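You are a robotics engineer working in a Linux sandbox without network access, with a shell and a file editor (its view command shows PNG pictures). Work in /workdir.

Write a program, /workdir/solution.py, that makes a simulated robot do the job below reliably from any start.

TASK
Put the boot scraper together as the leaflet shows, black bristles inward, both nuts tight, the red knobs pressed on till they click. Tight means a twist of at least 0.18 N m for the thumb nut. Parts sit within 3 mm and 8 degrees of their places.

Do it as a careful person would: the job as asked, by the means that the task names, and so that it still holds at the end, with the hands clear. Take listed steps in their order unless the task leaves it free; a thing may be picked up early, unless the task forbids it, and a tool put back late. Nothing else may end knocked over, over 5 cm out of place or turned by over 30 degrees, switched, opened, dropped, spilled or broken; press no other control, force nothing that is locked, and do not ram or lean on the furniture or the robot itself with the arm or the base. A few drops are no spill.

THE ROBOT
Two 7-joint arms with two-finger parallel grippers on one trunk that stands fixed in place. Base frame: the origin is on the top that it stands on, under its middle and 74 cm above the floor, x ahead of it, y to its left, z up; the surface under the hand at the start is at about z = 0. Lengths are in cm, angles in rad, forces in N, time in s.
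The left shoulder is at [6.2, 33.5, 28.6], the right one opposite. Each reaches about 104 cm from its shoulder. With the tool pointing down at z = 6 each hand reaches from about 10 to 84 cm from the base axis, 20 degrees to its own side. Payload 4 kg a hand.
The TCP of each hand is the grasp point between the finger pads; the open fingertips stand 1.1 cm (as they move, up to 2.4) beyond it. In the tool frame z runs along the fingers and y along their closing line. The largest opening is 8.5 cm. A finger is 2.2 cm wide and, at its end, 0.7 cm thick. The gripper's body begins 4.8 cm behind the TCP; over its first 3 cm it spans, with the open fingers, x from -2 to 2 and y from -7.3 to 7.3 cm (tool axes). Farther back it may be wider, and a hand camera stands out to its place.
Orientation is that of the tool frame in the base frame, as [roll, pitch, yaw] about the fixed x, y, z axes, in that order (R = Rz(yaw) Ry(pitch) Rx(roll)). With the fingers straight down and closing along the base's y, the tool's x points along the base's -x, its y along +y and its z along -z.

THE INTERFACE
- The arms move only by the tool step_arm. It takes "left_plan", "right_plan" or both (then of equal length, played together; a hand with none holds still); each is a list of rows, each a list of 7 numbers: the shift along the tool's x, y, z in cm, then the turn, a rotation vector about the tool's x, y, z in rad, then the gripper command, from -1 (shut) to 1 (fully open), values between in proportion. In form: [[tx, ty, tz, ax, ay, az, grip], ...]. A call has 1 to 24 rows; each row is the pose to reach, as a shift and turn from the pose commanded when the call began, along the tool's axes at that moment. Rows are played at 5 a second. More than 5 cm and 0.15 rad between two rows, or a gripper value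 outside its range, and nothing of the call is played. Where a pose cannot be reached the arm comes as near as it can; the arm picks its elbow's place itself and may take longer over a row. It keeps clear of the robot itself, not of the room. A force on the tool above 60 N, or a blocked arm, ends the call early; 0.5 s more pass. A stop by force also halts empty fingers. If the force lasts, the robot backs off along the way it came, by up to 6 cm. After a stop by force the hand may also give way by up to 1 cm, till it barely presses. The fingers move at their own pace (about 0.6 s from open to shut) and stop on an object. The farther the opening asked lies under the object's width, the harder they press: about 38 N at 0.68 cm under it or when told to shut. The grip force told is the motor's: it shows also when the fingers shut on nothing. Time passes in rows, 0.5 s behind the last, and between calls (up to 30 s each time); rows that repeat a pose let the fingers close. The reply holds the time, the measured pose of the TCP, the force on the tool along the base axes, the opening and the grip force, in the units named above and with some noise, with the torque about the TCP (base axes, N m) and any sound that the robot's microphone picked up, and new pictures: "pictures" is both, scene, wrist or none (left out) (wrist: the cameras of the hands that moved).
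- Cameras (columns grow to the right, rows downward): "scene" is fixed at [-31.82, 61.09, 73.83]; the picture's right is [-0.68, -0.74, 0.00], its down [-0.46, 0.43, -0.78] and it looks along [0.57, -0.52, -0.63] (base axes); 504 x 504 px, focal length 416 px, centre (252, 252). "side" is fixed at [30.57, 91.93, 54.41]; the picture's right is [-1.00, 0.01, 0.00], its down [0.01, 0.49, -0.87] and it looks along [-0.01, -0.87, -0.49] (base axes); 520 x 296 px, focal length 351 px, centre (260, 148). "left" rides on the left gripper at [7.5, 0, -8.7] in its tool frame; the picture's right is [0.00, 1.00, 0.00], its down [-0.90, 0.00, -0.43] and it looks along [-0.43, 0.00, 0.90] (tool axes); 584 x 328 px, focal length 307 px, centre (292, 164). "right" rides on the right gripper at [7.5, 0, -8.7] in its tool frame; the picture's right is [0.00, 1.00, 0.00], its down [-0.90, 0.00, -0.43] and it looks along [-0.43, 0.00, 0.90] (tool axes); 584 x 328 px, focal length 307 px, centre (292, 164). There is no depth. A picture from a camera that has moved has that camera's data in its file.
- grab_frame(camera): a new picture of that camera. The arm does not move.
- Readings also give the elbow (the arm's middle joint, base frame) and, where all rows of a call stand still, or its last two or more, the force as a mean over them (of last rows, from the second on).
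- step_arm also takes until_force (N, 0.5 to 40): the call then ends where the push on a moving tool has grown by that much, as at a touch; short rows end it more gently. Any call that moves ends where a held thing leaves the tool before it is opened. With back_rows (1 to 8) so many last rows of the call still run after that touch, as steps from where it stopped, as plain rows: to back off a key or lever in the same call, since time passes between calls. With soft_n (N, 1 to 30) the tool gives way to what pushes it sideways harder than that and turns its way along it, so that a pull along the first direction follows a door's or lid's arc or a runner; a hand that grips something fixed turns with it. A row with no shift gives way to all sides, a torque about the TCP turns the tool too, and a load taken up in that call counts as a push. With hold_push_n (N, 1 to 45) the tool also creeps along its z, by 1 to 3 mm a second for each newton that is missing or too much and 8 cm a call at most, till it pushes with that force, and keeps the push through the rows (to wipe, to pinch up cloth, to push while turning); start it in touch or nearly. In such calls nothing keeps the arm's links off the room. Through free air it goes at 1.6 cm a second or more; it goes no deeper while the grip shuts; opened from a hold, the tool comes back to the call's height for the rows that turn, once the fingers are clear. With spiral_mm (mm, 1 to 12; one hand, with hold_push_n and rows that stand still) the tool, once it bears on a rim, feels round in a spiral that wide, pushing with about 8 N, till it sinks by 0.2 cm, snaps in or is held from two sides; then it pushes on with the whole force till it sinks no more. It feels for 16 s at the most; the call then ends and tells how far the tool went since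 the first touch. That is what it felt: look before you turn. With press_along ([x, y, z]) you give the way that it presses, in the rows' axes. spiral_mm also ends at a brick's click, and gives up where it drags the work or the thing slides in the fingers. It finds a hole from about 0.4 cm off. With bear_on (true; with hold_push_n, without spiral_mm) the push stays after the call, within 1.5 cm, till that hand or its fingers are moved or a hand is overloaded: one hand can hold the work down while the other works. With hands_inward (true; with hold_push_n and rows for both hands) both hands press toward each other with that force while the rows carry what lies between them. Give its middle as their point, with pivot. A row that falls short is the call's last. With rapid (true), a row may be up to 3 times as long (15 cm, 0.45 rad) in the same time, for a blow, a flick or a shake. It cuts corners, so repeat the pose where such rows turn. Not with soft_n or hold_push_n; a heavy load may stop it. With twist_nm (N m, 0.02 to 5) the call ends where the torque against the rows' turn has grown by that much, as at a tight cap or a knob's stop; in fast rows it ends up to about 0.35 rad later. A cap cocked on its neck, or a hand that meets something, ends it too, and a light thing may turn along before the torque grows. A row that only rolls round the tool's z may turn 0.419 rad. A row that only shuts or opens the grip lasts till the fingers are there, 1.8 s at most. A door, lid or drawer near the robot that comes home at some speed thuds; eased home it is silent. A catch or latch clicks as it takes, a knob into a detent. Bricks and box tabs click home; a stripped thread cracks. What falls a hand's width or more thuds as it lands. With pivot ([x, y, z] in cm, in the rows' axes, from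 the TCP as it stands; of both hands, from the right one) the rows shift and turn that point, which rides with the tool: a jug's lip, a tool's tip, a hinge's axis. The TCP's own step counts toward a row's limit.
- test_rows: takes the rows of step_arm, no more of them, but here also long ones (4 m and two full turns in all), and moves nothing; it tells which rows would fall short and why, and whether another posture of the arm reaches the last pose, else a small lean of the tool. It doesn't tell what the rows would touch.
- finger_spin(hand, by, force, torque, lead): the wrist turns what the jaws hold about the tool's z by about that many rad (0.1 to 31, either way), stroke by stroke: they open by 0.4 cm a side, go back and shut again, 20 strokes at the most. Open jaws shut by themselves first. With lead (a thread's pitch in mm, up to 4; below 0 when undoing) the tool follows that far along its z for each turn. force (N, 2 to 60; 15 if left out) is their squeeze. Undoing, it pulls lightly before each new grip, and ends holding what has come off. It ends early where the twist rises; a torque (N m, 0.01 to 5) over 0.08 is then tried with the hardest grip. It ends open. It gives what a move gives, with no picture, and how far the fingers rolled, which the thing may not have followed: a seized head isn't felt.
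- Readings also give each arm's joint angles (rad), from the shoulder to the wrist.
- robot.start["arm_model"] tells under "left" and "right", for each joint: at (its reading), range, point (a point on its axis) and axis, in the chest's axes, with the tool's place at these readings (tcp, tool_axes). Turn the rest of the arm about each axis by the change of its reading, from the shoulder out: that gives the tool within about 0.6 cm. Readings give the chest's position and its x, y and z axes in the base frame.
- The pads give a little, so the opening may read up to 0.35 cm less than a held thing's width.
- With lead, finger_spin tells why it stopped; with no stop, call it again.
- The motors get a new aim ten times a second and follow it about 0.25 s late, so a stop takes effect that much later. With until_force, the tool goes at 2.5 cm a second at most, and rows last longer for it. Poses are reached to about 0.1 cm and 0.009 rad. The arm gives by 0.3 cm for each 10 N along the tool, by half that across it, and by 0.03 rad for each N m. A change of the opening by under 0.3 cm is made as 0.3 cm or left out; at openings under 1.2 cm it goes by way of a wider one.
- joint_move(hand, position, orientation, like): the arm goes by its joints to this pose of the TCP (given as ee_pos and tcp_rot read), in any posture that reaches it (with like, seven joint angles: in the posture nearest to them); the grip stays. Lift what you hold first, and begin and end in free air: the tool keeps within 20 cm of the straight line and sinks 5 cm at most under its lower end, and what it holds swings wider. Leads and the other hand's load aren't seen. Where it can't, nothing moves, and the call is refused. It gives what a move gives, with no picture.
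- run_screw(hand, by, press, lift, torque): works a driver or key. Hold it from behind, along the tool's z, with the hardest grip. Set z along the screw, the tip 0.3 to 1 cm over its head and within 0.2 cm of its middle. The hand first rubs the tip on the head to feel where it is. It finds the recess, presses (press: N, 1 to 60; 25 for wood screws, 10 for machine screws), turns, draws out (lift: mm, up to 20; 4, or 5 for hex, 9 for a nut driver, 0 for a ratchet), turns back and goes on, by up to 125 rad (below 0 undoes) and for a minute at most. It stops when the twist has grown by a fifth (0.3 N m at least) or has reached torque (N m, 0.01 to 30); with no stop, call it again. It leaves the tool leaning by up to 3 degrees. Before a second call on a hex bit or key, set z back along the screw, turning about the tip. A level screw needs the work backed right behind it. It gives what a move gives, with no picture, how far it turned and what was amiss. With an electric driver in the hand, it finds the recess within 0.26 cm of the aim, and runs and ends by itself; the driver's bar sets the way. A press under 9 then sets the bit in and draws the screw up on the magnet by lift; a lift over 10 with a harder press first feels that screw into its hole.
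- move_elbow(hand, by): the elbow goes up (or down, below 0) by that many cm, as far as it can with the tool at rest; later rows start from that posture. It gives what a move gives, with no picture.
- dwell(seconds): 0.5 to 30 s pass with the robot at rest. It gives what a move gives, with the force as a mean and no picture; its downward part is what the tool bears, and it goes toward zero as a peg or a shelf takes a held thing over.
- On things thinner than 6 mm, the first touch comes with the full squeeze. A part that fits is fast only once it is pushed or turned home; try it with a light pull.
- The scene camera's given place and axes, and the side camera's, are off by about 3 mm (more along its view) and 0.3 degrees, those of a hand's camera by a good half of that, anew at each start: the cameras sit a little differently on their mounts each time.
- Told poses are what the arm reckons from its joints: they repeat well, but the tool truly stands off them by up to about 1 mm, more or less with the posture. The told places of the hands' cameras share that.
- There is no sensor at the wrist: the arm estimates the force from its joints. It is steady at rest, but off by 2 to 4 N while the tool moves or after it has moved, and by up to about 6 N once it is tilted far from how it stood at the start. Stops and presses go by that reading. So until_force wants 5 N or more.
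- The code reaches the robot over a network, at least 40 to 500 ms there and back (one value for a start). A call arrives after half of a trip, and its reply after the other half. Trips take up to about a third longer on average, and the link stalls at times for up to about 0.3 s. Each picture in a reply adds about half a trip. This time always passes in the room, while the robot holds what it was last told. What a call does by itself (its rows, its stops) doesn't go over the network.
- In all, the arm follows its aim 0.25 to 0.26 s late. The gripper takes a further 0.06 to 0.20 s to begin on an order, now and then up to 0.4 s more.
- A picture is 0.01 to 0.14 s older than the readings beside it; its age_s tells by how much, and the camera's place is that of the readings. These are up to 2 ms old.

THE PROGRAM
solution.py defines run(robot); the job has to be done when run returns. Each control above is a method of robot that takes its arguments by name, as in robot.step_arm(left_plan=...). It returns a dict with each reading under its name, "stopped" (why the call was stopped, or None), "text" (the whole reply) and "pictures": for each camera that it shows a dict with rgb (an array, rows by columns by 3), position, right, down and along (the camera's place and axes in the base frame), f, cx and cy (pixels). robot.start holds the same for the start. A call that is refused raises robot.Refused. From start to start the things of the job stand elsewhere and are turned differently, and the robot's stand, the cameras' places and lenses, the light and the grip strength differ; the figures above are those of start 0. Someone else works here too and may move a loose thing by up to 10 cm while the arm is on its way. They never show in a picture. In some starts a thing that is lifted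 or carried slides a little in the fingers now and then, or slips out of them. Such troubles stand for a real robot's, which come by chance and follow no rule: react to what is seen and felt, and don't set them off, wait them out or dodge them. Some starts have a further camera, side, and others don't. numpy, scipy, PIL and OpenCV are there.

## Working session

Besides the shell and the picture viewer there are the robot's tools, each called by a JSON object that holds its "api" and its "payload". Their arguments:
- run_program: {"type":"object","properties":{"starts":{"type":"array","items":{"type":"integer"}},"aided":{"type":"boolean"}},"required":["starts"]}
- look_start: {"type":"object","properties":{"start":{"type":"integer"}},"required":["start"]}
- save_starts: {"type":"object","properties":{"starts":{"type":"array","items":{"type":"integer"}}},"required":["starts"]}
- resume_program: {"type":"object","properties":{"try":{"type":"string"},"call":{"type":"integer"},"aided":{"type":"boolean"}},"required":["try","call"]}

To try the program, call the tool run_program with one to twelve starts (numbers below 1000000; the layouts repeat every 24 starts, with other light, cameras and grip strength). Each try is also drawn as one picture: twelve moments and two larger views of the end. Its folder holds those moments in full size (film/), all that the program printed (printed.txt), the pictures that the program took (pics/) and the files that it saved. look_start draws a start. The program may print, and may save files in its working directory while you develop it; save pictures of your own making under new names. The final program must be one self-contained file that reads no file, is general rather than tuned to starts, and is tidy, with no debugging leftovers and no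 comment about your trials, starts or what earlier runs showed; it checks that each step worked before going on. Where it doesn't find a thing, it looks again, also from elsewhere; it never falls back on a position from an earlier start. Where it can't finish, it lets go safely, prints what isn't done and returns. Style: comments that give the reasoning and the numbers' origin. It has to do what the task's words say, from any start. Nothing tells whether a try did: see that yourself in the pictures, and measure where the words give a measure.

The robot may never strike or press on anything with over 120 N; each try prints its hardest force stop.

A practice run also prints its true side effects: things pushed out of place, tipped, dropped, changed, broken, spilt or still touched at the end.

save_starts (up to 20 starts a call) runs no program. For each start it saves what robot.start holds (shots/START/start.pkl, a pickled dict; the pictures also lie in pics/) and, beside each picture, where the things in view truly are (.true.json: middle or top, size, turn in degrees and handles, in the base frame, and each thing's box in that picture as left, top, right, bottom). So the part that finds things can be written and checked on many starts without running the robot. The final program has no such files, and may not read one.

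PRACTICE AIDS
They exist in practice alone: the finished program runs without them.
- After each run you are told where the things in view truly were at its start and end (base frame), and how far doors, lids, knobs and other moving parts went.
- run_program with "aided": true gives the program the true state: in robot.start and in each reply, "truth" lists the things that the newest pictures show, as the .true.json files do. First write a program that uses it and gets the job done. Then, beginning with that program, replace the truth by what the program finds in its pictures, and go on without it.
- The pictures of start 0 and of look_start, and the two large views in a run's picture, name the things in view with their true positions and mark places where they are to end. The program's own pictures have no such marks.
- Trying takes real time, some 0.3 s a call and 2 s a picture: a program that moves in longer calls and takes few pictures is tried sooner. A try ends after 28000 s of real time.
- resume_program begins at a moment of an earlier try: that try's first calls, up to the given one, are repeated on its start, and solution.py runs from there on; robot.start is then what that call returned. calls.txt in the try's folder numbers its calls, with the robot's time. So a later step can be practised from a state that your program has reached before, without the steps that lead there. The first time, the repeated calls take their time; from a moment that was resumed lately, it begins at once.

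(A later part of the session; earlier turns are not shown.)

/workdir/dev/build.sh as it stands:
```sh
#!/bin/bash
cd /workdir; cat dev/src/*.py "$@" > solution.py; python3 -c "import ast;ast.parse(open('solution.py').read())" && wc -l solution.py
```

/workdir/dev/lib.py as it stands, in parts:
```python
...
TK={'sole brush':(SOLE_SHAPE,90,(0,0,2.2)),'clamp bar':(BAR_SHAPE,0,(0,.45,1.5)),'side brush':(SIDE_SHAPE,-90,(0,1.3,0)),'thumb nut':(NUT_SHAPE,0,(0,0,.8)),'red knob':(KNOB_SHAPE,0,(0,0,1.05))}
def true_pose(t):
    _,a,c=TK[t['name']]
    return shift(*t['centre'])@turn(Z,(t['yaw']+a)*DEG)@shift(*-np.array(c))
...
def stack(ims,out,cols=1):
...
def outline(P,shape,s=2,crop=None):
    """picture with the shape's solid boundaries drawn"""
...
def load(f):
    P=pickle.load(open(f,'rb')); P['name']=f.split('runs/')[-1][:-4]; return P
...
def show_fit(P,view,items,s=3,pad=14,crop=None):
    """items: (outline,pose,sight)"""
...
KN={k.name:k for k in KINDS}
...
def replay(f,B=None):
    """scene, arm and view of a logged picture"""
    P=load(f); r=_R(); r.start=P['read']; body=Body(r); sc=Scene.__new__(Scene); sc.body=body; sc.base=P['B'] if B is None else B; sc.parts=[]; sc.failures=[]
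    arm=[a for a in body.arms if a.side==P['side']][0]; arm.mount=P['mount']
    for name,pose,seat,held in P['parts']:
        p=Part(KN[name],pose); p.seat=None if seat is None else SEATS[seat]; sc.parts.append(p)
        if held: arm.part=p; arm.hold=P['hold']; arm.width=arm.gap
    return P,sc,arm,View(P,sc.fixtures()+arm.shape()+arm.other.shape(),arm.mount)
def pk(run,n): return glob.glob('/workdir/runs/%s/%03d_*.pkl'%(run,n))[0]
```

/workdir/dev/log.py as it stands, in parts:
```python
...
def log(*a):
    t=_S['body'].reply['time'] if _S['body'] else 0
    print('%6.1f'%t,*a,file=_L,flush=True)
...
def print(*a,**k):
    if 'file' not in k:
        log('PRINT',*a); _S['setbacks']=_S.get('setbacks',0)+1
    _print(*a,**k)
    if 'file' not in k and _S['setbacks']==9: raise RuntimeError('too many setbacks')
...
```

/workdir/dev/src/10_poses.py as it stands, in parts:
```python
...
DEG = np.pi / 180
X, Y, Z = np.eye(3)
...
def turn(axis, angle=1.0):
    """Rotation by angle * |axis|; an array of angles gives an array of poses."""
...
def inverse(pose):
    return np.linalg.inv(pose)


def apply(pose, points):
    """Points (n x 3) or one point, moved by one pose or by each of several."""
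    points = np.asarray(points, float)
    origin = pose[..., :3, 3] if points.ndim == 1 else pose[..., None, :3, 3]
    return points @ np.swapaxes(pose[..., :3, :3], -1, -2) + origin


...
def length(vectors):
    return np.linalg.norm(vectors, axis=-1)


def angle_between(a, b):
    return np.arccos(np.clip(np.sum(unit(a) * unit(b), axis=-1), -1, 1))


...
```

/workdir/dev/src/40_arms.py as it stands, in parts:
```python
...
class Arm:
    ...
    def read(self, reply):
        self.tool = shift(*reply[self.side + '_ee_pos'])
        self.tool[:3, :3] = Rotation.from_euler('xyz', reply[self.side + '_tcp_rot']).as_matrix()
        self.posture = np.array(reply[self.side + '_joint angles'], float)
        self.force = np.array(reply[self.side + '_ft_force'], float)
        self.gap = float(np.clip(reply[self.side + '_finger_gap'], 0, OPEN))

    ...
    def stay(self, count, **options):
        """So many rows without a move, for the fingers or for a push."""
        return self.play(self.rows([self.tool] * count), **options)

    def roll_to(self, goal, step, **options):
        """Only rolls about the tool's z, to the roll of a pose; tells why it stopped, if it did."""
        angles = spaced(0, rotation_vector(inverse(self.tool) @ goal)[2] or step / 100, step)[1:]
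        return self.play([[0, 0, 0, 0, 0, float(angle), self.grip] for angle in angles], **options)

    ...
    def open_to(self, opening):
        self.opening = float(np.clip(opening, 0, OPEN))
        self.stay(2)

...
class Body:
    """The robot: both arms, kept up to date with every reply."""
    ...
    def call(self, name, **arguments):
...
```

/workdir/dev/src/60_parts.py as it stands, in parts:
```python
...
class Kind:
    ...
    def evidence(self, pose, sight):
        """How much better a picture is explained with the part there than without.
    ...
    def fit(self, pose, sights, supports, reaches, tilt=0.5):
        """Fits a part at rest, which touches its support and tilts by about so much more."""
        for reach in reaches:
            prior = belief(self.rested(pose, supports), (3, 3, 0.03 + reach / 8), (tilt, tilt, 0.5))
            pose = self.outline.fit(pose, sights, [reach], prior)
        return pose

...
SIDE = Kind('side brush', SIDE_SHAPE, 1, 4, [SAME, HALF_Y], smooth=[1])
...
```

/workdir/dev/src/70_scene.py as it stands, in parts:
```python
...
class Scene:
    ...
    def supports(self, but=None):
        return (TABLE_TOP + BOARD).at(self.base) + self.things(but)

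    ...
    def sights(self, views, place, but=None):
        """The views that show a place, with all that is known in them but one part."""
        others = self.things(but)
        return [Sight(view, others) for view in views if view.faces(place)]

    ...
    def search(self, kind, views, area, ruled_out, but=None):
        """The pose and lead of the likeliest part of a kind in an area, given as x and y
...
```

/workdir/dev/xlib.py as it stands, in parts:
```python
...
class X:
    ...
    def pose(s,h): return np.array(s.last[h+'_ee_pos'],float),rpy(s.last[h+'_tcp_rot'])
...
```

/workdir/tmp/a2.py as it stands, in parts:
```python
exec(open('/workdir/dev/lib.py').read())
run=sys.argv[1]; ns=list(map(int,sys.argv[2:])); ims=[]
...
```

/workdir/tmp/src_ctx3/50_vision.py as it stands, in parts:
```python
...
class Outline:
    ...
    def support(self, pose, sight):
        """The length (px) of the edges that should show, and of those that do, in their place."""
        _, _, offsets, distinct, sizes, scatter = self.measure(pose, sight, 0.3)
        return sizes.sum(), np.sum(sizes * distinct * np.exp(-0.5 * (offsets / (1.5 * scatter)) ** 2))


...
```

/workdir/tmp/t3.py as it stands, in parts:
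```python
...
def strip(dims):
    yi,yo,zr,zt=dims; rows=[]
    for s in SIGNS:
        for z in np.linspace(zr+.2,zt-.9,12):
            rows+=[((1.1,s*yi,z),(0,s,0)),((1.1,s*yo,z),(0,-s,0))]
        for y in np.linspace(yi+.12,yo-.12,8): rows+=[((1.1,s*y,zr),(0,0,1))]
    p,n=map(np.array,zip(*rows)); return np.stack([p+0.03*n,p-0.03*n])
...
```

View /workdir/runs/016_start1/film.png

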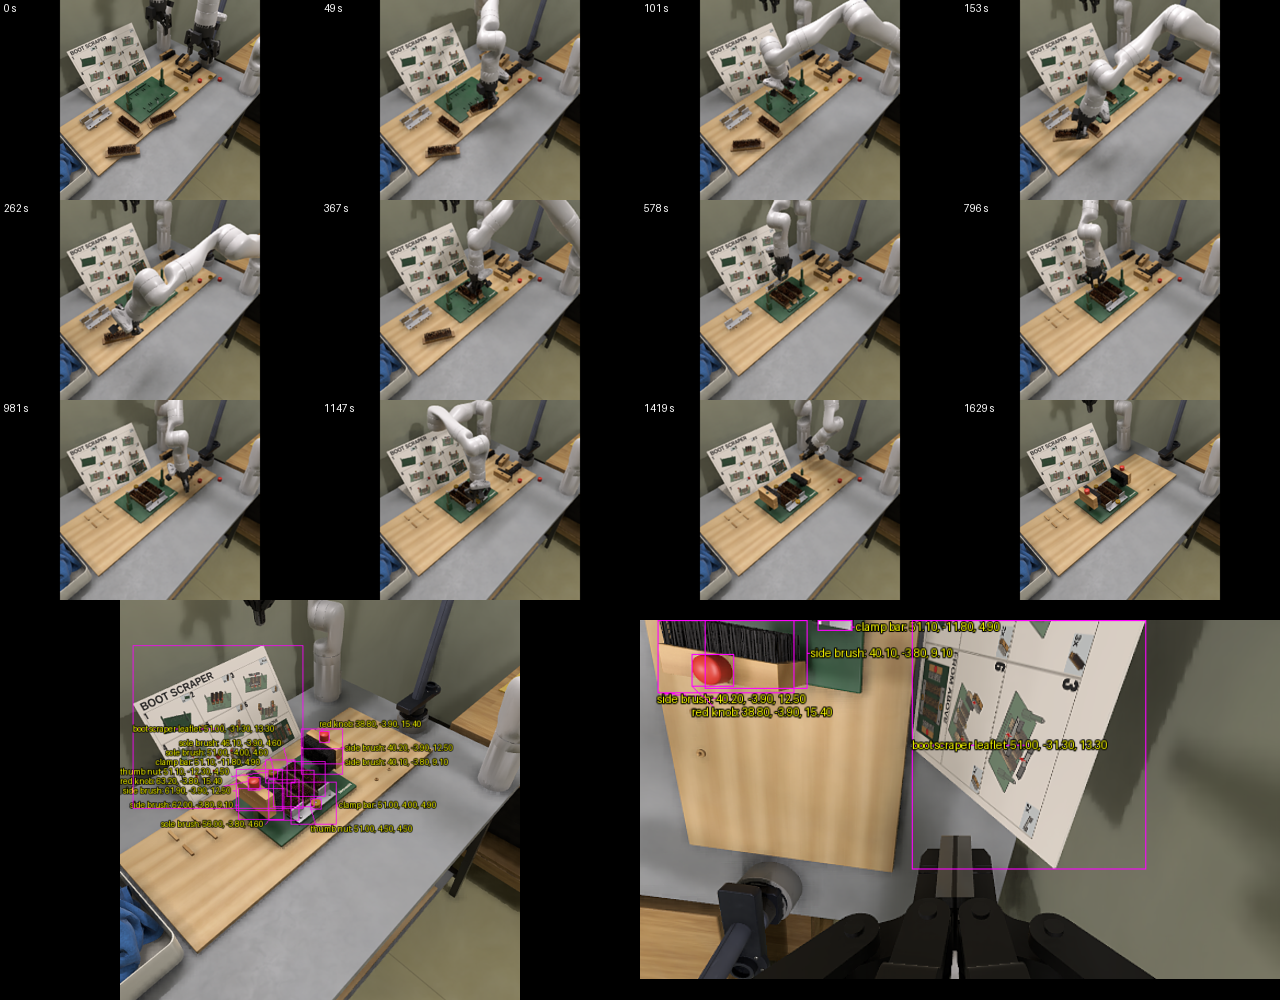

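```bash
cd /workdir; ls runs/016_start1/film; ls shots/1/pics; cat shots/1/pics/*scene*.true.json | python3 -c "
import json,sys
for t in json.load(sys.stdin)['things']: print(t['name'],t['centre'],t.get('size'),t['yaw'])"
```

```text
00_0s.png
01_49s.png
02_101s.png
03_153s.png
04_262s.png
05_367s.png
06_578s.png
07_796s.png
08_981s.png
09_1147s.png
10_1419s.png
11_1629s.png
000_left.json
000_left.png
000_left.true.json
000_right.json
000_right.png
000_right.true.json
000_scene.json
000_scene.png
000_scene.true.json
000_side.json
000_side.png
000_side.true.json
sole brush [56.7, 12.8, 3.4] [3.2, 14.9, 4.4] -108.0
sole brush [81.5, 12.3, 3.4] [3.2, 14.9, 4.4] 51.0
sole brush [70.7, 4.3, 3.4] [3.2, 14.9, 4.4] 3.0
clamp bar [78.0, -10.0, 3.5] [14.0, 2.9, 3.0] 180.0
clamp bar [78.0, -15.5, 3.5] [14.0, 2.9, 3.0] 0.0
side brush [23.0, -0.9, 2.9] [5.2, 11.0, 3.4] -178.0
side brush [13.5, -0.2, 2.9] [5.2, 11.0, 3.4] 90.0
side brush [13.1, -22.3, 2.4] [5.2, 11.0, 3.4] 88.0
side brush [11.3, -11.1, 2.9] [5.2, 11.0, 3.4] -79.0
thumb nut [31.2, 7.8, 2.1] [2.7, 2.6, 1.6] 166.0
red knob [19.9, 9.2, 2.3] [2.6, 2.6, 2.1] -7.0
thumb nut [12.9, 12.1, 2.0] [2.7, 2.6, 1.6] -171.0
red knob [9.4, 16.7, 1.1] [2.6, 2.6, 2.1] -131.0
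boot scraper base [51.0, -4.0, 8.3] [29.0, 21.0, 14.2] 180.0
boot scraper board [51.0, -4.0, 1.0] [88.0, 34.0, 2.0] 180.0
boot scraper leaflet [51.0, -31.3, 13.3] [42.0, 19.3, 26.5] 180.0
```

```bash
cd /workdir; sed -n 384,396p runs/016_start1/calls.txt; cat > dev/e30.py <<'E'

def run(robot):
    body=Body(robot); arm=body.arms[1]
    def show(t,r=None):
        r=body.reply; ex=[l for l in r['text'].split('\n') if not l.startswith(('left_','right_','chest','time')) and l.strip()]
        print(t,r['time'],np.round(arm.posture,2).tolist(),r['right_elbow'],np.round(arm.tool[:3,3],2).tolist(),' | '.join(ex)[:100])
    arm.opening=3.2
    show('start'); tool=arm.tool.copy()
    for i in range(3):
        arm.open_to(3.2); show('open')
        arm.roll_to(tool@turn(Z,-0.6),0.4); show('back')
        arm.open_to(0); show('shut')
        arm.roll_to(tool@turn(Z,0.6),0.15,twist_nm=0.3); show('fwd')
        if i==1:
            arm.open_to(3.2); body.call('move_elbow',hand='right',by=10); show('elbow')
    arm.open_to(3.2); body.call('move_elbow',hand='right',by=10); show('elbow')
    body.call('dwell',seconds=3); show('dwell')
    arm.stay(10); show('stay')
E
dev/build.sh dev/e30.py
```

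```text
384 679.5 s joint_move
385 679.6 s test_rows
386 679.6 s grab_frame
387 681.9 s step_arm
388 683.1 s step_arm
389 684.1 s step_arm
390 685.5 s step_arm
391 687.9 s step_arm
392 689.5 s step_arm
393 691.1 s step_arm
394 692.1 s step_arm
395 693.5 s step_arm
396 696.3 s step_arm
2101 solution.py
```

{"api": "resume_program", "payload": {"try": "016_start1", "call": 387}}

```text
start 1: the program ran to its end; ended at 712 s after 18 calls; force stops 0; side effects: none; picture: runs/017_start1/film.png
truly, at the start (base frame, cm): sole brush middle [56.7, 12.8, 3.4], turned -108.0 degrees; sole brush middle [81.5, 12.3, 3.4], turned 51.0 degrees; sole brush middle [70.7, 4.3, 3.4], turned 3.0 degrees; clamp bar middle [78.0, -10.0, 3.5], turned 180.0 degrees; clamp bar middle [78.0, -15.5, 3.5], turned 0.0 degrees; side brush middle [23.0, -0.9, 2.9], turned -178.0 degrees; side brush middle [13.5, -0.2, 2.9], turned 90.0 degrees; side brush middle [13.1, -22.3, 2.4], turned 88.0 degrees; side brush middle [11.3, -11.1, 2.9], turned -79.0 degrees; thumb nut middle [31.2, 7.8, 2.1], turned 166.0 degrees; red knob middle [19.9, 9.2, 2.3], turned -7.0 degrees; thumb nut middle [12.9, 12.1, 2.0], turned -171.0 degrees; red knob middle [9.4, 16.7, 1.1], turned -131.0 degrees; boot scraper base middle [51.0, -4.0, 8.3], turned 180.0 degrees; boot scraper board middle [51.0, -4.0, 1.0], turned 180.0 degrees; boot scraper leaflet middle [51.0, -31.3, 13.3], turned 180.0 degrees
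truly, at the end (base frame, cm): sole brush middle [51.0, -3.9, 4.6], turned 180.0 degrees; sole brush middle [46.0, -4.0, 4.6], turned 0.0 degrees; sole brush middle [55.9, -3.9, 4.6], turned 0.0 degrees; clamp bar middle [51.0, 4.0, 4.9], turned -180.0 degrees; clamp bar middle [51.0, -11.8, 4.9], turned 0.0 degrees; side brush middle [23.0, -0.9, 2.9], turned -178.0 degrees; side brush middle [13.5, -0.2, 2.9], turned 90.0 degrees; side brush middle [13.1, -22.4, 2.4], turned 88.0 degrees; side brush middle [11.3, -11.1, 2.9], turned -79.0 degrees; thumb nut middle [31.2, 7.8, 2.1], turned 166.0 degrees; red knob middle [19.9, 9.2, 2.3], turned -7.0 degrees; thumb nut middle [51.0, -12.4, 5.0], turned -55.0 degrees; red knob middle [9.4, 16.7, 1.1], turned -131.0 degrees; boot scraper base middle [51.0, -4.0, 8.3], turned 180.0 degrees; boot scraper board middle [51.0, -4.0, 1.0], turned 180.0 degrees; boot scraper leaflet middle [51.0, -31.3, 13.3], turned 180.0 degrees
 1.15] [31.39, -21.81, 60.22] [50.84, -12.39, 6.69] right joints allow a turn about the tool's z of: [5.061, -2.793]
back 684.2 [0.15, 0.78, -0.46, 1.64, 0.44, 0.83, 1.38] [35.09, -29.32, 58.8] [50.91, -12.37, 6.72] right joints allow a turn about the tool's z of: [5.585, -2.094]
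shut 685.6 [0.15, 0.78, -0.46, 1.64, 0.44, 0.83, 1.38] [35.09, -29.32, 58.8] [50.98, -12.42, 6.7] right joints allow a turn about the tool's z of: [5.585, -2.094]
fwd 687.8 [0.34, 0.73, -0.14, 1.65, 0.13, 0.77, 0.43] [32.49, -24.28, 60.11] [51.02, -12.42, 6.68] right joints allow a turn about the tool's z of: [4.538, -3.316]
open 688.9 [0.34, 0.72, -0.14, 1.66, 0.13, 0.77, 0.43] [32.49, -24.28, 60.11] [50.87, -12.41, 6.67] right joints allow a turn about the tool's z of: [4.538, -3.316]
back 690.3 [-0.11, 0.96, -0.96, 1.63, 0.89, 1.04, 1.04] [39.9, -37.5, 53.02] [50.94, -12.45, 6.7] right joints allow a turn about the tool's z of: [5.585, -2.269]
shut 691.7 [-0.11, 0.96, -0.96, 1.63, 0.89, 1.04, 1.04] [39.89, -37.49, 53.1] [50.98, -12.42, 6.68] right joints allow a turn about the tool's z of: [5.585, -2.269]
fwd 694.1 [0.02, 0.84, -0.69, 1.64, 0.65, 0.9, 0.01] [37.2, -33.11, 56.81] [51.01, -12.41, 6.66] right joints allow a turn about the tool's z of: [4.538, -3.491]
elbow 696.9 [0.22, 0.75, -0.33, 1.64, 0.31, 0.8, 0.27] [34.02, -27.2, 59.41] [50.87, -12.38, 6.66] right hand out of reach, approached as far as the arm can: row 1
open 697.9 [0.22, 0.75, -0.33, 1.64, 0.31, 0.8, 0.27] [34.1, -27.2, 59.4] [50.88, -12.39, 6.66] right joints allow a turn about the tool's z of: [4.538, -3.316]
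back 699.4 [-0.13, 1.0, -1.03, 1.64, 0.96, 1.09, 1.0] [40.61, -38.39, 51.91] [50.94, -12.43, 6.72] right joints allow a turn about the tool's z of: [5.585, -2.269]
shut 700.8 [-0.13, 1.0, -1.03, 1.64, 0.96, 1.08, 1.0] [40.61, -38.48, 52.01] [50.98, -12.41, 6.69] right joints allow a turn about the tool's z of: [5.585, -2.269]
fwd 703.2 [-0.02, 0.87, -0.77, 1.63, 0.72, 0.94, -0.05] [38.0, -34.4, 55.9] [51.06, -12.35, 6.68] right joints allow a turn about the tool's z of: [4.538, -3.491]
elbow 706.1 [0.23, 0.75, -0.31, 1.65, 0.3, 0.8, 0.3] [33.89, -27.01, 59.51] [50.9, -12.43, 6.66] right hand out of reach, approached as far as the arm can: row 1
dwell 709.7 [0.23, 0.75, -0.31, 1.65, 0.3, 0.8, 0.3] [33.89, -27.01, 59.51] [50.9, -12.43, 6.65] 
stay 712.3 [0.23, 0.75, -0.31, 1.65, 0.3, 0.8, 0.3] [33.89, -27.01, 59.51] [50.9, -12.42, 6.65] right joints allow a turn about the tool's z of: [4.538, -3.316]
```

```bash
cd /workdir; cat > tmp/s1.py <<'E'
import sys,re,numpy as np,glob
np.set_printoptions(precision=2,suppress=True,linewidth=200)
def arr(s): return np.array(s.split(),float)
for f in sorted(glob.glob('runs/%s_*/log.txt'%sys.argv[1])):
    L=open(f).read().split('\n'); kind=''; print('==',f)
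    for i,l in enumerate(L):
        m=re.search(r' take (\w+ \w+) (\w+) slant (\d+)',l)
        if m: kind=m.group(1)+' '+m.group(3)
        m=re.search(r'in hand moved \[(.*?)\] \[(.*?)\] err \[(.*?)\] tilt (\d+)/(\d+)',l)
        if m:
            mv,rot,e=map(arr,m.groups()[:3]); t=int(m.group(4)); t=min(t,180-t) if 'side' in kind else t; dt=abs(t-int(m.group(5)))
            if np.abs(e[:2]).max()>0.17 or abs(e[2])>0.3 or dt>3 or np.abs(mv).max()>0.25 or 'shows False' in L[i-1]:
                print(l[:6],kind,'moved',mv,rot,'err',e,t,m.group(5),'|',L[i-1][15:60])
E
python3 tmp/s1.py 016 | cut -c1-200
```

```text
== runs/016_start0/log.txt
  65.0 sole brush 0 moved [ 1.72  0.04 -3.19] [ -2.65 -32.45   0.76] err [0.53 0.18 3.25] 35 1 |  ev 1167/1583 edges 0.38 of 925 key 1.8 shows
1257.5 clamp bar 0 moved [ 0.05  0.02 -0.03] [0.37 0.08 0.27] err [ 0.02  0.02 -0.1 ] 1 0 |  ev 2509/2511 edges 0.52 of 1698 key 1.8 show
== runs/016_start1/log.txt
 152.6 sole brush 22 moved [-0.07  0.02  0.02] [ 0.19 -0.94  0.11] err [-0.14  0.09  0.29] 4 0 |  ev 1741/1747 edges 0.77 of 874 key 2.5 shows
 507.5 sole brush 1 moved [0.04 0.   0.05] [-0.05  0.66 -0.17] err [ 0.04 -0.23  0.57] 1 4 |  ev 1716/1727 edges 0.80 of 889 key 1.9 shows
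 509.1 sole brush 1 moved [-0.02 -0.01  0.01] [-0.09 -0.22 -0.01] err [ 0.02 -0.2   0.56] 0 4 |  ev 1690/1698 edges 0.77 of 889 key 1.8 shows
 510.8 sole brush 1 moved [0.01 0.   0.  ] [ 0.06 -0.01  0.12] err [-0.01 -0.17  0.51] 0 4 |  ev 1695/1723 edges 0.84 of 890 key 1.8 shows
 616.3 clamp bar 0 moved [ 0.11 -0.01  0.11] [1.74 0.01 0.81] err [-0.01  0.2   0.41] 2 6 |  ev 2288/2449 edges 0.48 of 1727 key 1.6 show
 622.1 clamp bar 0 moved [-0.15 -0.01  0.53] [-0.98 -5.53 -0.86] err [-0.03  0.01 -0.04] 6 5 |  ev 2679/2963 edges 0.55 of 1728 key 2.0 show
== runs/016_start22/log.txt
 307.1 sole brush 6 moved [0.17 0.01 0.  ] [0.16 0.23 0.11] err [0.22 0.08 0.02] 0 0 |  ev 1412/1528 edges 0.51 of 887 key 1.4 shows
 365.1 sole brush 6 moved [ 0.06 -0.01  0.01] [-0.4  -4.5   0.14] err [-0.15  0.06 -0.56] 3 8 |  ev 1304/1433 edges 0.57 of 859 key 1.2 shows
 367.1 sole brush 6 moved [ 0.67 -0.   -1.63] [ -0.21 -14.38   0.07] err [ 0.51 -0.02  1.09] 14 6 |  ev 1334/1495 edges 0.52 of 866 key 1.3 shows
 368.5 sole brush 6 moved [ 0.03 -0.   -0.  ] [-0.11 -0.07 -0.01] err [ 0.52 -0.02  1.12] 15 6 |  ev 1480/1485 edges 0.81 of 750 key 1.2 shows
 525.9 sole brush 1 moved [-0.03  0.    0.03] [ 0.13  0.21 -0.35] err [0.09 0.   0.45] 1 4 |  ev 1719/1735 edges 0.77 of 881 key 2.0 shows
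 571.4 sole brush 20 moved [ 0.02 -0.01 -0.05] [-0.28  0.6  -0.14] err [ 0.25 -0.02  0.11] 1 0 |  ev 1346/1379 edges 0.74 of 707 key 2.5 shows
 615.1 sole brush 0 moved [ 0.69 -0.04 -2.12] [-0.31 13.26  0.09] err [-0.01 -0.06  0.58] 14 18 |  ev 1765/2820 edges 0.25 of 883 key 1.7 shows
 988.3 sole brush 20 moved [ 0.63 -0.02  1.9 ] [-0.03 -1.95  0.03] err [-0.04  0.24  0.71] 2 1 |  ev 639/1312 edges 0.31 of 888 key 0.6 shows 
1631.9 sole brush 20 moved [ 0.4  -0.02  0.68] [-1.1  -2.14  0.35] err [-0.03 -0.09  0.22] 2 0 |  ev 1300/1823 edges 0.35 of 895 key 1.7 shows
== runs/016_start4/log.txt
 244.8 clamp bar 0 moved [0.02 0.03 0.03] [-0.13  0.18 -0.11] err [-0.13  0.03 -0.13] 1 0 |  ev 2510/2625 edges 0.55 of 1719 key 1.2 show
 657.3 thumb nut 29 moved [-0.05 -0.02 -0.02] [ 0.17  1.04 -0.09] err [0.21 0.04 0.01] 1 0 |  ev 314/316 edges 0.83 of 259 key 1.1 shows T
1336.5 red knob 2 moved [-0.1  -0.01  0.06] [0.4  2.72 0.01] err [ 0.05  0.   -0.11] 4 0 |  ev 401/409 edges 0.71 of 197 key 2.2 shows T
== runs/016_start5/log.txt
 122.2 sole brush 18 moved [0.22 0.01 0.19] [ 0.67 -5.63 -0.78] err [ 0.03 -0.02  0.32] 6 3 |  ev 1389/1796 edges 0.35 of 902 key 1.9 shows
 131.7 sole brush 18 moved [ 0.01 -0.   -0.01] [0.03 1.78 0.01] err [-0.07  0.01  0.54] 2 7 |  ev 1980/1950 edges 0.76 of 944 key 1.9 shows
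 133.8 sole brush 18 moved [0.05 0.02 0.01] [0.15 0.12 0.21] err [-0.04  0.07  0.51] 0 5 |  ev 1913/1906 edges 0.78 of 944 key 1.7 shows
== runs/016_start6/log.txt
 348.5 clamp bar 0 moved [-0.02 -0.01 -0.04] [ 0.64 -0.32  0.34] err [-0.01 -0.01 -0.09] 1 0 |  ev 2335/2400 edges 0.51 of 1720 key 1.4 show
```

```bash
cd /workdir; cat > tmp/s2.py <<'E'
import sys,re,numpy as np,glob,collections
np.set_printoptions(precision=2,suppress=True,linewidth=200)
def arr(s): return np.array(s.split(),float)
C=collections.defaultdict(list); I=collections.defaultdict(list)
for f in sorted(glob.glob('runs/%s_*/log.txt'%sys.argv[1])):
    L=open(f).read().split('\n'); mode=''; seq=''
    for i,l in enumerate(L):
        m=re.search(r'confirm -> (\w+) (\w+ \w+)',l)
        if m:
            k=re.search(r'confirm \[(.*?)\] (\w+) (\d)',L[i-1])
            if k and m.group(1)=='True': C[m.group(2)].append(np.r_[arr(k.group(1)),int(k.group(3))])
        m=re.search(r'^ *[\d.]+ insert seat (\d+)',l)
        if m: seat=int(m.group(1)); sp=0
        if 'spiral_mm' in l: sp+=1
        m=re.search(r'insert -> (\w+) off \[(.*?)\]',l)
        if m: I[['sole']*3 .__mul__(1) if 0 else (['sole']*3+['bar']*2+['nut']*2+['side']*4+['knob']*2)[seat]].append((m.group(1)[0],sp))
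        if re.search(r'^ *[\d.]+ (tighten|press) $',l): mode=l.split()[1]; seq=''
        if mode=='tighten' and 'twist_nm' in l: seq+=('X(%s)'%l.split()[3] if 'stopped' in l else '.')
        if mode=='press' and 'step_' in l and ('hold_push' in l or 'heard' in l): seq+=' %s%s'%(re.search(r'F \[(.*?)\]',l).group(1).split()[2],'*' if 'heard' in l else '')
        if re.search(r'(tighten|press) (->|SETBACK)',l): print(f[5:16],mode,len(seq.replace('X','').split('(')[0]) if mode=='tighten' else '',seq); mode=''
for k,v in C.items(): v=np.array(v); print(k,len(v),'mean',v.mean(0),'max',np.abs(v).max(0))
for k,v in I.items(): print(k,collections.Counter(v))
E
python3 tmp/s2.py 016 | cut -c1-200
```

```text
016_start0/ tighten 30 ..............................X(9)X(9)X(9)
016_start0/ tighten 17 .................X(8)..................X(8)X(9)X(8)
016_start0/ press   20.1 30.9*
016_start0/ press   21.4 29.6*
016_start1/ tighten 4 ....X(6)
016_start1/ tighten 24 ........................X(9)X(9)X(8)
016_start1/ tighten 29 .............................X(9)X(9)X(9)
016_start1/ press   19.5 29.8 38.*
016_start1/ press   20.6*
016_start4/ tighten 15 ...............X(9)..............X(8)X(9)X(8)
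016_start4/ tighten 30 ..............................X(9)X(8)X(9)
016_start4/ press   21.3 30.4 38.6*
016_start4/ press   20. 29.8 37.7*
016_start5/ tighten 30 ..............................X(8)X(8)X(9)
016_start5/ tighten 30 ..............................X(9)X(9)X(8)
016_start5/ press   20.8*
016_start5/ press   20.7 29.9*
016_start6/ tighten 0 X(8)..............X(8)...............X(9)X(9)X(8)
016_start6/ tighten 8 ........X(9)..............X(9).......X(9)X(9)X(8)
016_start6/ press   19.1 31.4*
016_start6/ press   20. 30.2*
sole brush 34 mean [ 0.03 -0.01  0.03  0.27  0.27 -0.13  2.03] max [0.11 0.12 0.17 2.38 1.03 1.13 3.  ]
clamp bar 10 mean [0.04 0.01 0.08 0.08 0.64 0.06 2.  ] max [0.08 0.08 0.26 1.28 4.26 0.44 2.  ]
thumb nut 21 mean [ 0.   -0.01  0.03 -0.29 -0.25 -0.    2.  ] max [0.06 0.05 0.09 1.89 1.78 0.01 2.  ]
side brush 25 mean [ 0.   -0.    0.02  0.29  0.03 -0.01  2.  ] max [0.13 0.11 0.24 2.97 2.64 0.5  2.  ]
red knob 10 mean [ 0.02 -0.02 -0.02 -0.59 -1.69 -0.01  2.  ] max [0.07 0.11 0.15 3.85 7.69 0.21 2.  ]
sole Counter({('T', 0): 18, ('T', 1): 3, ('F', 3): 1, ('F', 0): 1})
bar Counter({('T', 0): 10})
nut Counter({('T', 0): 10})
side Counter({('T', 0): 19, ('T', 1): 1})
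knob Counter({('T', 0): 8, ('T', 1): 2})
```

```bash
cd /workdir; grep -n "tighten ->" runs/016_start5/log.txt; n=$(grep -n "tighten ->" runs/016_start5/log.txt | head -1 | cut -d: -f1); sed -n $((n-34)),$((n))p runs/016_start5/log.txt | cut -c1-230; for s in 0 1 4 5 6; do grep twist_nm runs/016_start$s/log.txt | sed 's/.*Mz \([-0-9.]*\) gap \([0-9.]*\)\(.\{0,17\}\).*/\1\3/' | tr -d '\n' | sed 's/ stopped in row /X/g' | cut -c1-500; echo; done
```

```text
469: 659.4    tighten ->  cpu 0.8
673: 968.1    tighten ->  cpu 0.8
 611.2       step_ l 2 {} [42.4   1.07  6.74] F [-0.6  1.3  1.8] Mz -0.05 gap 3.24 
 612.8       step_ l 3 {} [42.44  0.99  6.79] F [-1.4  0.3  1.8] Mz -0.1 gap 3.24 
 614.2       step_ l 2 {} [42.42  1.02  6.77] F [-0.5  1.5  1.6] Mz -0.08 gap 2.68 
 617.9       step_ l 9 {'twist_nm': 0.3} [42.44  1.07  6.72] F [-1.4  1.1  1.6] Mz -0.08 gap 2.68 
 619.1       step_ l 2 {} [42.44  1.07  6.72] F [-1.   0.9  1.2] Mz -0.06 gap 3.16 
 620.7       step_ l 3 {} [42.41  0.98  6.83] F [-1.4  0.4  0.3] Mz 0.14 gap 3.16 
 621.9       step_ l 2 {} [42.4   0.99  6.8 ] F [-0.5  0.3  0.4] Mz -0.02 gap 2.68 
 624.6       step_ l 8 {'twist_nm': 0.3} [42.41  1.08  6.74] F [-1.4  1.3  2.5] Mz -0.06 gap 2.68 
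 626.1       step_ l 2 {} [42.41  1.08  6.74] F [-1.2  1.3  2.7] Mz -0.09 gap 3.20 
 627.7       step_ l 4 {} [42.45  1.05  6.72] F [-0.3  1.6  1.9] Mz -0.05 gap 3.20 
 629.0       step_ l 2 {} [42.4   1.02  6.74] F [-1.2  0.8  2.1] Mz 0.07 gap 2.68 
 631.4       step_ l 9 {'twist_nm': 0.3} [42.4   1.07  6.69] F [-0.4 -0.2  1.7] Mz 0.04 gap 2.68 
 632.7       step_ l 2 {} [42.4   1.07  6.69] F [-0.2 -0.3  1.7] Mz 0.05 gap 3.20 
 634.4       step_ l 5 {} [42.44  1.03  6.78] F [-0.1  1.2  2. ] Mz 0.04 gap 3.20 
 635.5       step_ l 2 {} [42.47  1.03  6.78] F [-0.7  1.5  1.4] Mz 0.03 gap 3.20 
 636.7       step_ l 2 {} [42.42  1.03  6.79] F [-1.   2.1  2.8] Mz 0.03 gap 2.68 
 639.4       step_ l 8 {'twist_nm': 0.3} [42.47  1.04  6.78] F [0.2 0.3 2.2] Mz -0.22 gap 2.56 stopped in row 8 (left hand): the torque grew by the amount asked; the commanded pose is now the measured one
 640.6       step_ l 2 {} [42.47  1.04  6.78] F [0.5 0.6 1.7] Mz 0.08 gap 3.20 
 642.1       step_ l 3 {} [42.44  1.01  6.8 ] F [-0.7  1.   1. ] Mz -0.06 gap 3.20 
 643.4       step_ l 2 {} [42.44  1.03  6.79] F [-0.4  1.6  1.5] Mz -0.03 gap 2.68 
 645.1       step_ l 8 {'twist_nm': 0.3} [42.44  1.03  6.77] F [-0.1  1.7  0.6] Mz -0.21 gap 2.56 stopped in row 4 (left hand): the torque grew by the amount asked; the commanded pose is now the measured one
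 646.4       step_ l 2 {} [42.44  1.03  6.77] F [-0.2  2.   1.3] Mz 0.0 gap 3.20 
 647.4       step_ l 2 {} [42.49  1.05  6.8 ] F [0.  1.8 0.2] Mz 0.03 gap 3.20 
 648.7       step_ l 2 {} [42.48  1.06  6.79] F [0.2 2.  0.4] Mz 0.11 gap 2.68 
 649.6       step_ l 9 {'twist_nm': 0.3} [42.46  1.05  6.79] F [0.9 0.7 1. ] Mz -0.13 gap 2.68 stopped in row 2 (left hand): the torque grew by the amount asked; the commanded pose is now the measured one
 650.9       step_ l 2 {} [42.45  1.05  6.78] F [0.9 0.5 1.7] Mz 0.01 gap 3.16 
 652.0       step_ l 2 {} [42.52  1.05  6.83] F [-0.1  1.2  0.2] Mz 0.05 gap 3.16 
 655.0       step_ l 6 {'until_force': 20} [42.45  1.04 12.71] F [-0.4  2.   1.4] Mz 0.08 gap 3.16 
 655.0     view 066_tighten
 659.4       joint l 0 {'dq': 0.01} [47.34 -0.35 15.49] F [-1.   1.2  3.1] Mz 0.2 gap 3.16 
 659.4     view 067_confirm
 659.4    base_in -> [ 0.01 -0.03 -0.08 -0.15  0.02  0.03] cpu 0.1
 659.4    confirm [-0.02 -0.04  0.05 -0.48  1.47 -0.01] True 2
 659.4    confirm -> True thumb nut err [ 0.03  0.1  -0.  ] tilt 0/0 cpu 0.3
 659.4    tighten ->  cpu 0.8
0.18 0.21 0.29 0.14 0.07 0.31 0.19 0.23 0.23 0.12 0.23 0.24 0.08 0.23 0.2 0.13 0.14 0.2 0.16 0.16 0.15 0.16 0.2 0.03 0.12 0.19 0.09 0.26 0.15 0.09 0.03X50.24X80.21X30.14 0.13 0.19 0.22 0.15 0.15 0.26 0.23 0.18 0.15 0.18 0.18 0.22 0.26 0.24 0.29 0.2 0.1X30.39 0.18 0.3 0.17 0.16 0.22 0.23 0.16 0.07 0.26 0.27 0.29 0.2 0.14 0.26 0.2 0.21 0.24 0.13X80.11X20.16X2

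-0.07 -0.04 -0.02 the right upper -0.04 the right upper -0.13 hardest press of-0.14 hardest press of0.0 hardest press of0.01 hardest press of-0.02 hardest press of0.11 hardest press of-0.07 the right upper -0.03 hardest press of-0.13 hardest press of-0.02 hardest press of-0.05 hardest press of-0.15 hardest press of-0.01 hardest press of-0.08 the right upper -0.02 hardest press of-0.05 hardest press of-0.09 the right upper 0.02 the right upper -0.02 the right upper -0.09 the right upper -0.08 har

0.01 -0.04 -0.08 -0.02 0.03 -0.13 -0.02 -0.06 -0.1 -0.11 -0.06 0.06 -0.04 -0.05 0.01 -0.09X6-0.05 -0.07 -0.01 -0.07 -0.11 -0.12 0.08 -0.03 -0.11 -0.01 -0.09 -0.05 -0.03 -0.08 -0.2X80.14X3-0.34X3-0.09 0.0 -0.11 0.03 -0.12 0.0 -0.02 0.06 0.0 -0.12 0.0 -0.04 -0.05 0.0 -0.16 -0.04 -0.13 0.06 -0.05 -0.01 0.04 -0.01 -0.1 -0.06 -0.05 -0.06 -0.05 -0.07 -0.03 -0.03 -0.26X5-0.15X5-0.03X2

0.14 0.07 -0.07 -0.05 0.1 -0.02 -0.06 0.06 0.01 0.07 0.04 0.02 0.08 0.11 0.04 0.04 -0.05 0.05 0.05 0.11 0.0 -0.09 0.0 -0.03 0.13 0.02 0.12 -0.08 -0.06 0.04 -0.22X8-0.21X4-0.13X20.02 -0.06 0.12 0.03 0.15 0.14 -0.04 0.09 0.02 0.0 0.12 0.09 0.1 0.05 0.08 0.13 0.1 0.06 0.09 0.07 0.17 0.1 0.23 0.13 -0.03 0.15 0.09 -0.02 0.01 0.15 -0.05X7-0.05X2-0.03X2

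0.21X6-0.1 0.02 0.13 -0.02 -0.02 -0.08 0.14 -0.13 -0.04 0.0 0.04 -0.07 0.07 0.02 0.15X5-0.18 -0.04 -0.19 -0.02 0.17 0.23 -0.18 -0.14 -0.15 -0.08 -0.19 -0.07 0.07 0.0 -0.06 -0.21X7-0.19X3-0.4X30.06 -0.08 0.14 -0.17 -0.06 0.1 0.09 -0.15 0.14X40.0 0.1 -0.23 -0.13 0.08 0.06 0.11 -0.04 0.12 0.03 0.1 0.21 0.15 0.06 0.09X40.06 -0.07 -0.11 -0.05 0.11 -0.06 0.0 -0.17X8-0.2X2-0.26X3
```

```bash
cd /workdir; ls runs | tr '\n' ' '; ls runs/011_start0 runs/012_start12 2>/dev/null | head -40 | tr '\n' ' '; cat tmp/v1.py | head -60
```

```text
003_start2 004_start22 005_start4 006_start4 007_start4 008_start4 009_start4 010_start4 011_start0 011_start14 011_start2 011_start22 012_start1 012_start14 012_start18 012_start22 012_start23 012_start5 012_start6 012_start7 013_start3 013_start4 014_start0 014_start14 014_start3 014_start4 015_start0 016_start0 016_start1 016_start22 016_start4 016_start5 016_start6 017_start1 runs/011_start0: 01_survey.pkl 02_survey.pkl 03_survey.pkl 04_survey.pkl 05_survey.pkl 06_nut.pkl 07_nut.pkl 08_nut.pkl 09_knob.pkl 10_knob.pkl 11_knob.pkl 12_side.pkl 13_side.pkl 14_clamp.pkl 15_clamp.pkl 16_sole.pkl 17_sole.pkl calls.txt film film.png pics printed.txt solution.py import sys; sys.path.insert(0,'/workdir/dev')
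from lib import *
ims=[]
for a in sys.argv[1:]:
    run,n=a.split(':'); P,sc,arm,v=replay(pk(run,int(n)))
    items=[(p.kind.outline,p.pose,Sight(v,sc.things(p))) for p in sc.parts if v.faces(p.middle)]
    ims.append(show_fit(P,v,items,s=1,crop=(0,0,584,328)) if False else Image.fromarray(P['rgb']))
    ims.append(show_fit(P,v,items,s=2,crop=(146,82,438,246+0)) if False else show_fit(P,v,items,s=1,crop=(0,0,584,328)))
stack(ims,'/workdir/tmp/v.png',2)
```

```bash
cd /workdir; cat > dev/cases.py <<'E'
"""examine cases with truth from logged runs"""
exec(open('/workdir/dev/lib.py').read())
import re,os
def cases(pattern,kinds=None):
    for f in sorted(glob.glob('/workdir/runs/%s/log.txt'%pattern)):
        run=f.split('/')[-2]; cur=None
        for l in open(f):
            m=re.match(r' *[\d.]+ examine (\w+ \w+) at \[(.*?)\]',l)
            if m: cur=(m.group(1),np.array(m.group(2).split(),float),[])
            m=re.search(r'view (\d+)_examine',l)
            if m and cur: cur[2].append(int(m.group(1)))
            if cur and re.search(r'examine (->|SETBACK)',l):
                if len(cur[2])>1 and (kinds is None or cur[0].split()[0] in kinds) and 'SETBACK' not in l: yield run,cur[0],cur[1],cur[2]
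                cur=None
def setup(run,name,at,ns):
    R=[replay(pk(run,n)) for n in ns]; P,sc,arm,_=R[0]; kind=KN[name]
    part=min((p for p in sc.parts if p.kind is kind),key=lambda p:length(apply(inverse(sc.base),p.middle)-at))
    T=[t for r in R for t in (r[0]['truth'] or []) if t['name']==name]
    if not T: return None
    t=min(T[::-1],key=lambda t:length(part.middle-t['centre']))
    return sc,part,[r[3] for r in R],t,[r[0] for r in R]
def err(kind,pose,t):
    e=apply(pose,TK[kind.name][2])-t['centre']; tl=angle_between(pose[:3,2],Z)/DEG
    if kind is SIDE: tl=min(tl,180-tl)
    return e,tl,t['tilt']
E
cat > tmp/b1.py <<'E'
exec(open('/workdir/dev/cases.py').read())
import multiprocessing as mp
def job(c):
    s=setup(*c)
    if s is None: return None
    sc,part,views,t,_=s; kind=part.kind
    x,y,_=apply(inverse(sc.base),part.middle); reach=kind.outline.radius+4
    f=sc.search(kind,views,((x-reach,x+reach),(y-reach,y+reach)),[],part)
    if not f: return c,None
    return c,(*err(kind,f[0],t),f[1])
if __name__=='__main__':
    C=list(cases(sys.argv[1],sys.argv[2].split(',') if len(sys.argv)>2 else None)); E={}
    with mp.Pool(2) as p:
        for r in p.imap(job,C):
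            if r is None: continue
            c,r=r
            if r is None: print(c[0],c[3],c[1],'NOT FOUND'); continue
            e,tl,tt,lead=r; E.setdefault(c[1],[]).append(np.r_[e,tl-tt])
            if np.abs(e).max()>0.22 or abs(tl-tt)>(2.2 if c[1][:3] in('sol','sid','cla') else 6): print(c[0],c[3],c[1],e,'tilt %.1f/%d lead %.0f'%(tl,tt,lead))
    for k,v in E.items(): v=np.array(v); print(k,len(v),'median',np.median(v,0),'rms',np.sqrt((v**2).mean(0)))
E
export OMP_NUM_THREADS=1; time python3 tmp/b1.py '01[3-6]_*'
```

```text
013_start3 [67, 68] clamp bar [ 0.001  0.08  -0.222] tilt 0.3/0 lead 179
013_start4 [73, 74] sole brush [0.083 0.074 0.294] tilt 3.9/0 lead 815
013_start4 [143, 144] sole brush [0.036 0.087 0.044] tilt 3.6/0 lead 920
016_start0 [6, 7] sole brush [-1.128 -0.387  0.186] tilt 0.4/0 lead 461
016_start0 [23, 24] sole brush [0.034 0.034 0.277] tilt 3.5/0 lead 675
016_start1 [6, 7] sole brush [-0.126 -0.048  0.281] tilt 4.6/0 lead 755
016_start1 [24, 25] sole brush [-0.194 -0.12   0.292] tilt 2.0/0 lead 588
016_start1 [39, 40] sole brush [ 0.082 -0.079  0.297] tilt 26.2/14 lead 909
016_start1 [45, 46] sole brush [ 0.297 -0.223  0.683] tilt 26.2/14 lead 806
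016_start1 [51, 52] sole brush [ 0.098 -0.115  0.368] tilt 26.2/14 lead 845
016_start1 [87, 88] sole brush [0.007 0.003 0.605] tilt 1.1/4 lead 812
016_start22 [67, 68] sole brush [0.101 0.176 0.384] tilt 3.0/0 lead 691
016_start22 [75, 76] sole brush [0.109 0.152 0.51 ] tilt 0.7/4 lead 736
016_start22 [83, 84] sole brush [ 1.021 -0.731 -1.844] tilt 0.1/8 lead 629
016_start5 [14, 15] sole brush [-0.04   0.456  0.703] tilt 7.5/0 lead 777
016_start5 [22, 23] sole brush [-0.101 -0.023  0.285] tilt 2.6/0 lead 932
sole brush 146 median [-0.007  0.034 -0.071  0.449] rms [0.136 0.1   0.218 2.208]
clamp bar 57 median [-0.03   0.066 -0.127  0.489] rms [0.055 0.075 0.133 0.577]
thumb nut 20 median [ 0.013  0.008 -0.051  1.421] rms [0.049 0.044 0.083 1.647]
side brush 28 median [-0.011  0.023 -0.064  0.085] rms [0.037 0.055 0.066 0.317]
red knob 18 median [-0.003  0.001 -0.088  1.642] rms [0.034 0.037 0.094 2.016]
real	1m21.139s
user	2m37.343s
sys	0m0.723s
```

```bash
cd /workdir; cat > tmp/b2.py <<'E'
exec(open('/workdir/dev/cases.py').read())
want=[('016_start5',14),('016_start1',6),('016_start0',23),('016_start1',87)]
ims=[]
for c in cases('016_*',['sole']):
    if (c[0],c[3][0]) not in want: continue
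    sc,part,views,t,Ps=setup(*c); kind=part.kind
    x,y,_=apply(inverse(sc.base),part.middle); reach=kind.outline.radius+4
    f=sc.search(kind,views,((x-reach,x+reach),(y-reach,y+reach)),[],part)
    S=sc.sights(views,part.middle,part); tp=true_pose(t); tp=kind.fit(tp,S,sc.supports(part),(0.2,0.15),0.001)
    print(c[0],c[3],'found',[round(kind.evidence(f[0],s)) for s in S],'true',[round(kind.evidence(tp,s)) for s in S],err(kind,tp,t),[np.round(kind.outline.support(p,s)) for p in (f[0],tp) for s in S])
    for P,v,s in zip(Ps,views,S):
        for p in (f[0],tp): ims.append(show_fit(P,v,[(kind.outline,p,s)],s=2))
stack(ims,'tmp/o.png',4)
E
python3 tmp/b2.py
```

```text
016_start0 [23, 24] found [700, 806] true [705, 859] (array([ 0.029, -0.07 ,  0.008]), np.float64(0.04257382523191806), 0) [array([1129.,  725.]), array([879., 611.]), array([965., 626.]), array([867., 653.])]
016_start1 [6, 7] found [838, 703] true [855, 771] (array([-0.063, -0.033, -0.053]), np.float64(0.014705688066540443), 0) [array([1050.,  728.]), array([859., 550.]), array([902., 646.]), array([860., 623.])]
016_start1 [87, 88] found [819, 722] true [829, 824] (array([-0.075,  0.051,  0.097]), np.float64(0.12582500608192942), 4) [array([883., 645.]), array([913., 527.]), array([879., 633.]), array([887., 632.])]
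016_start5 [14, 15] found [748, 852] true [812, 893] (array([-0.056, -0.025,  0.046]), np.float64(0.041998644237491806), 0) [array([974., 573.]), array([882., 542.]), array([950., 735.]), array([921., 735.])]
```

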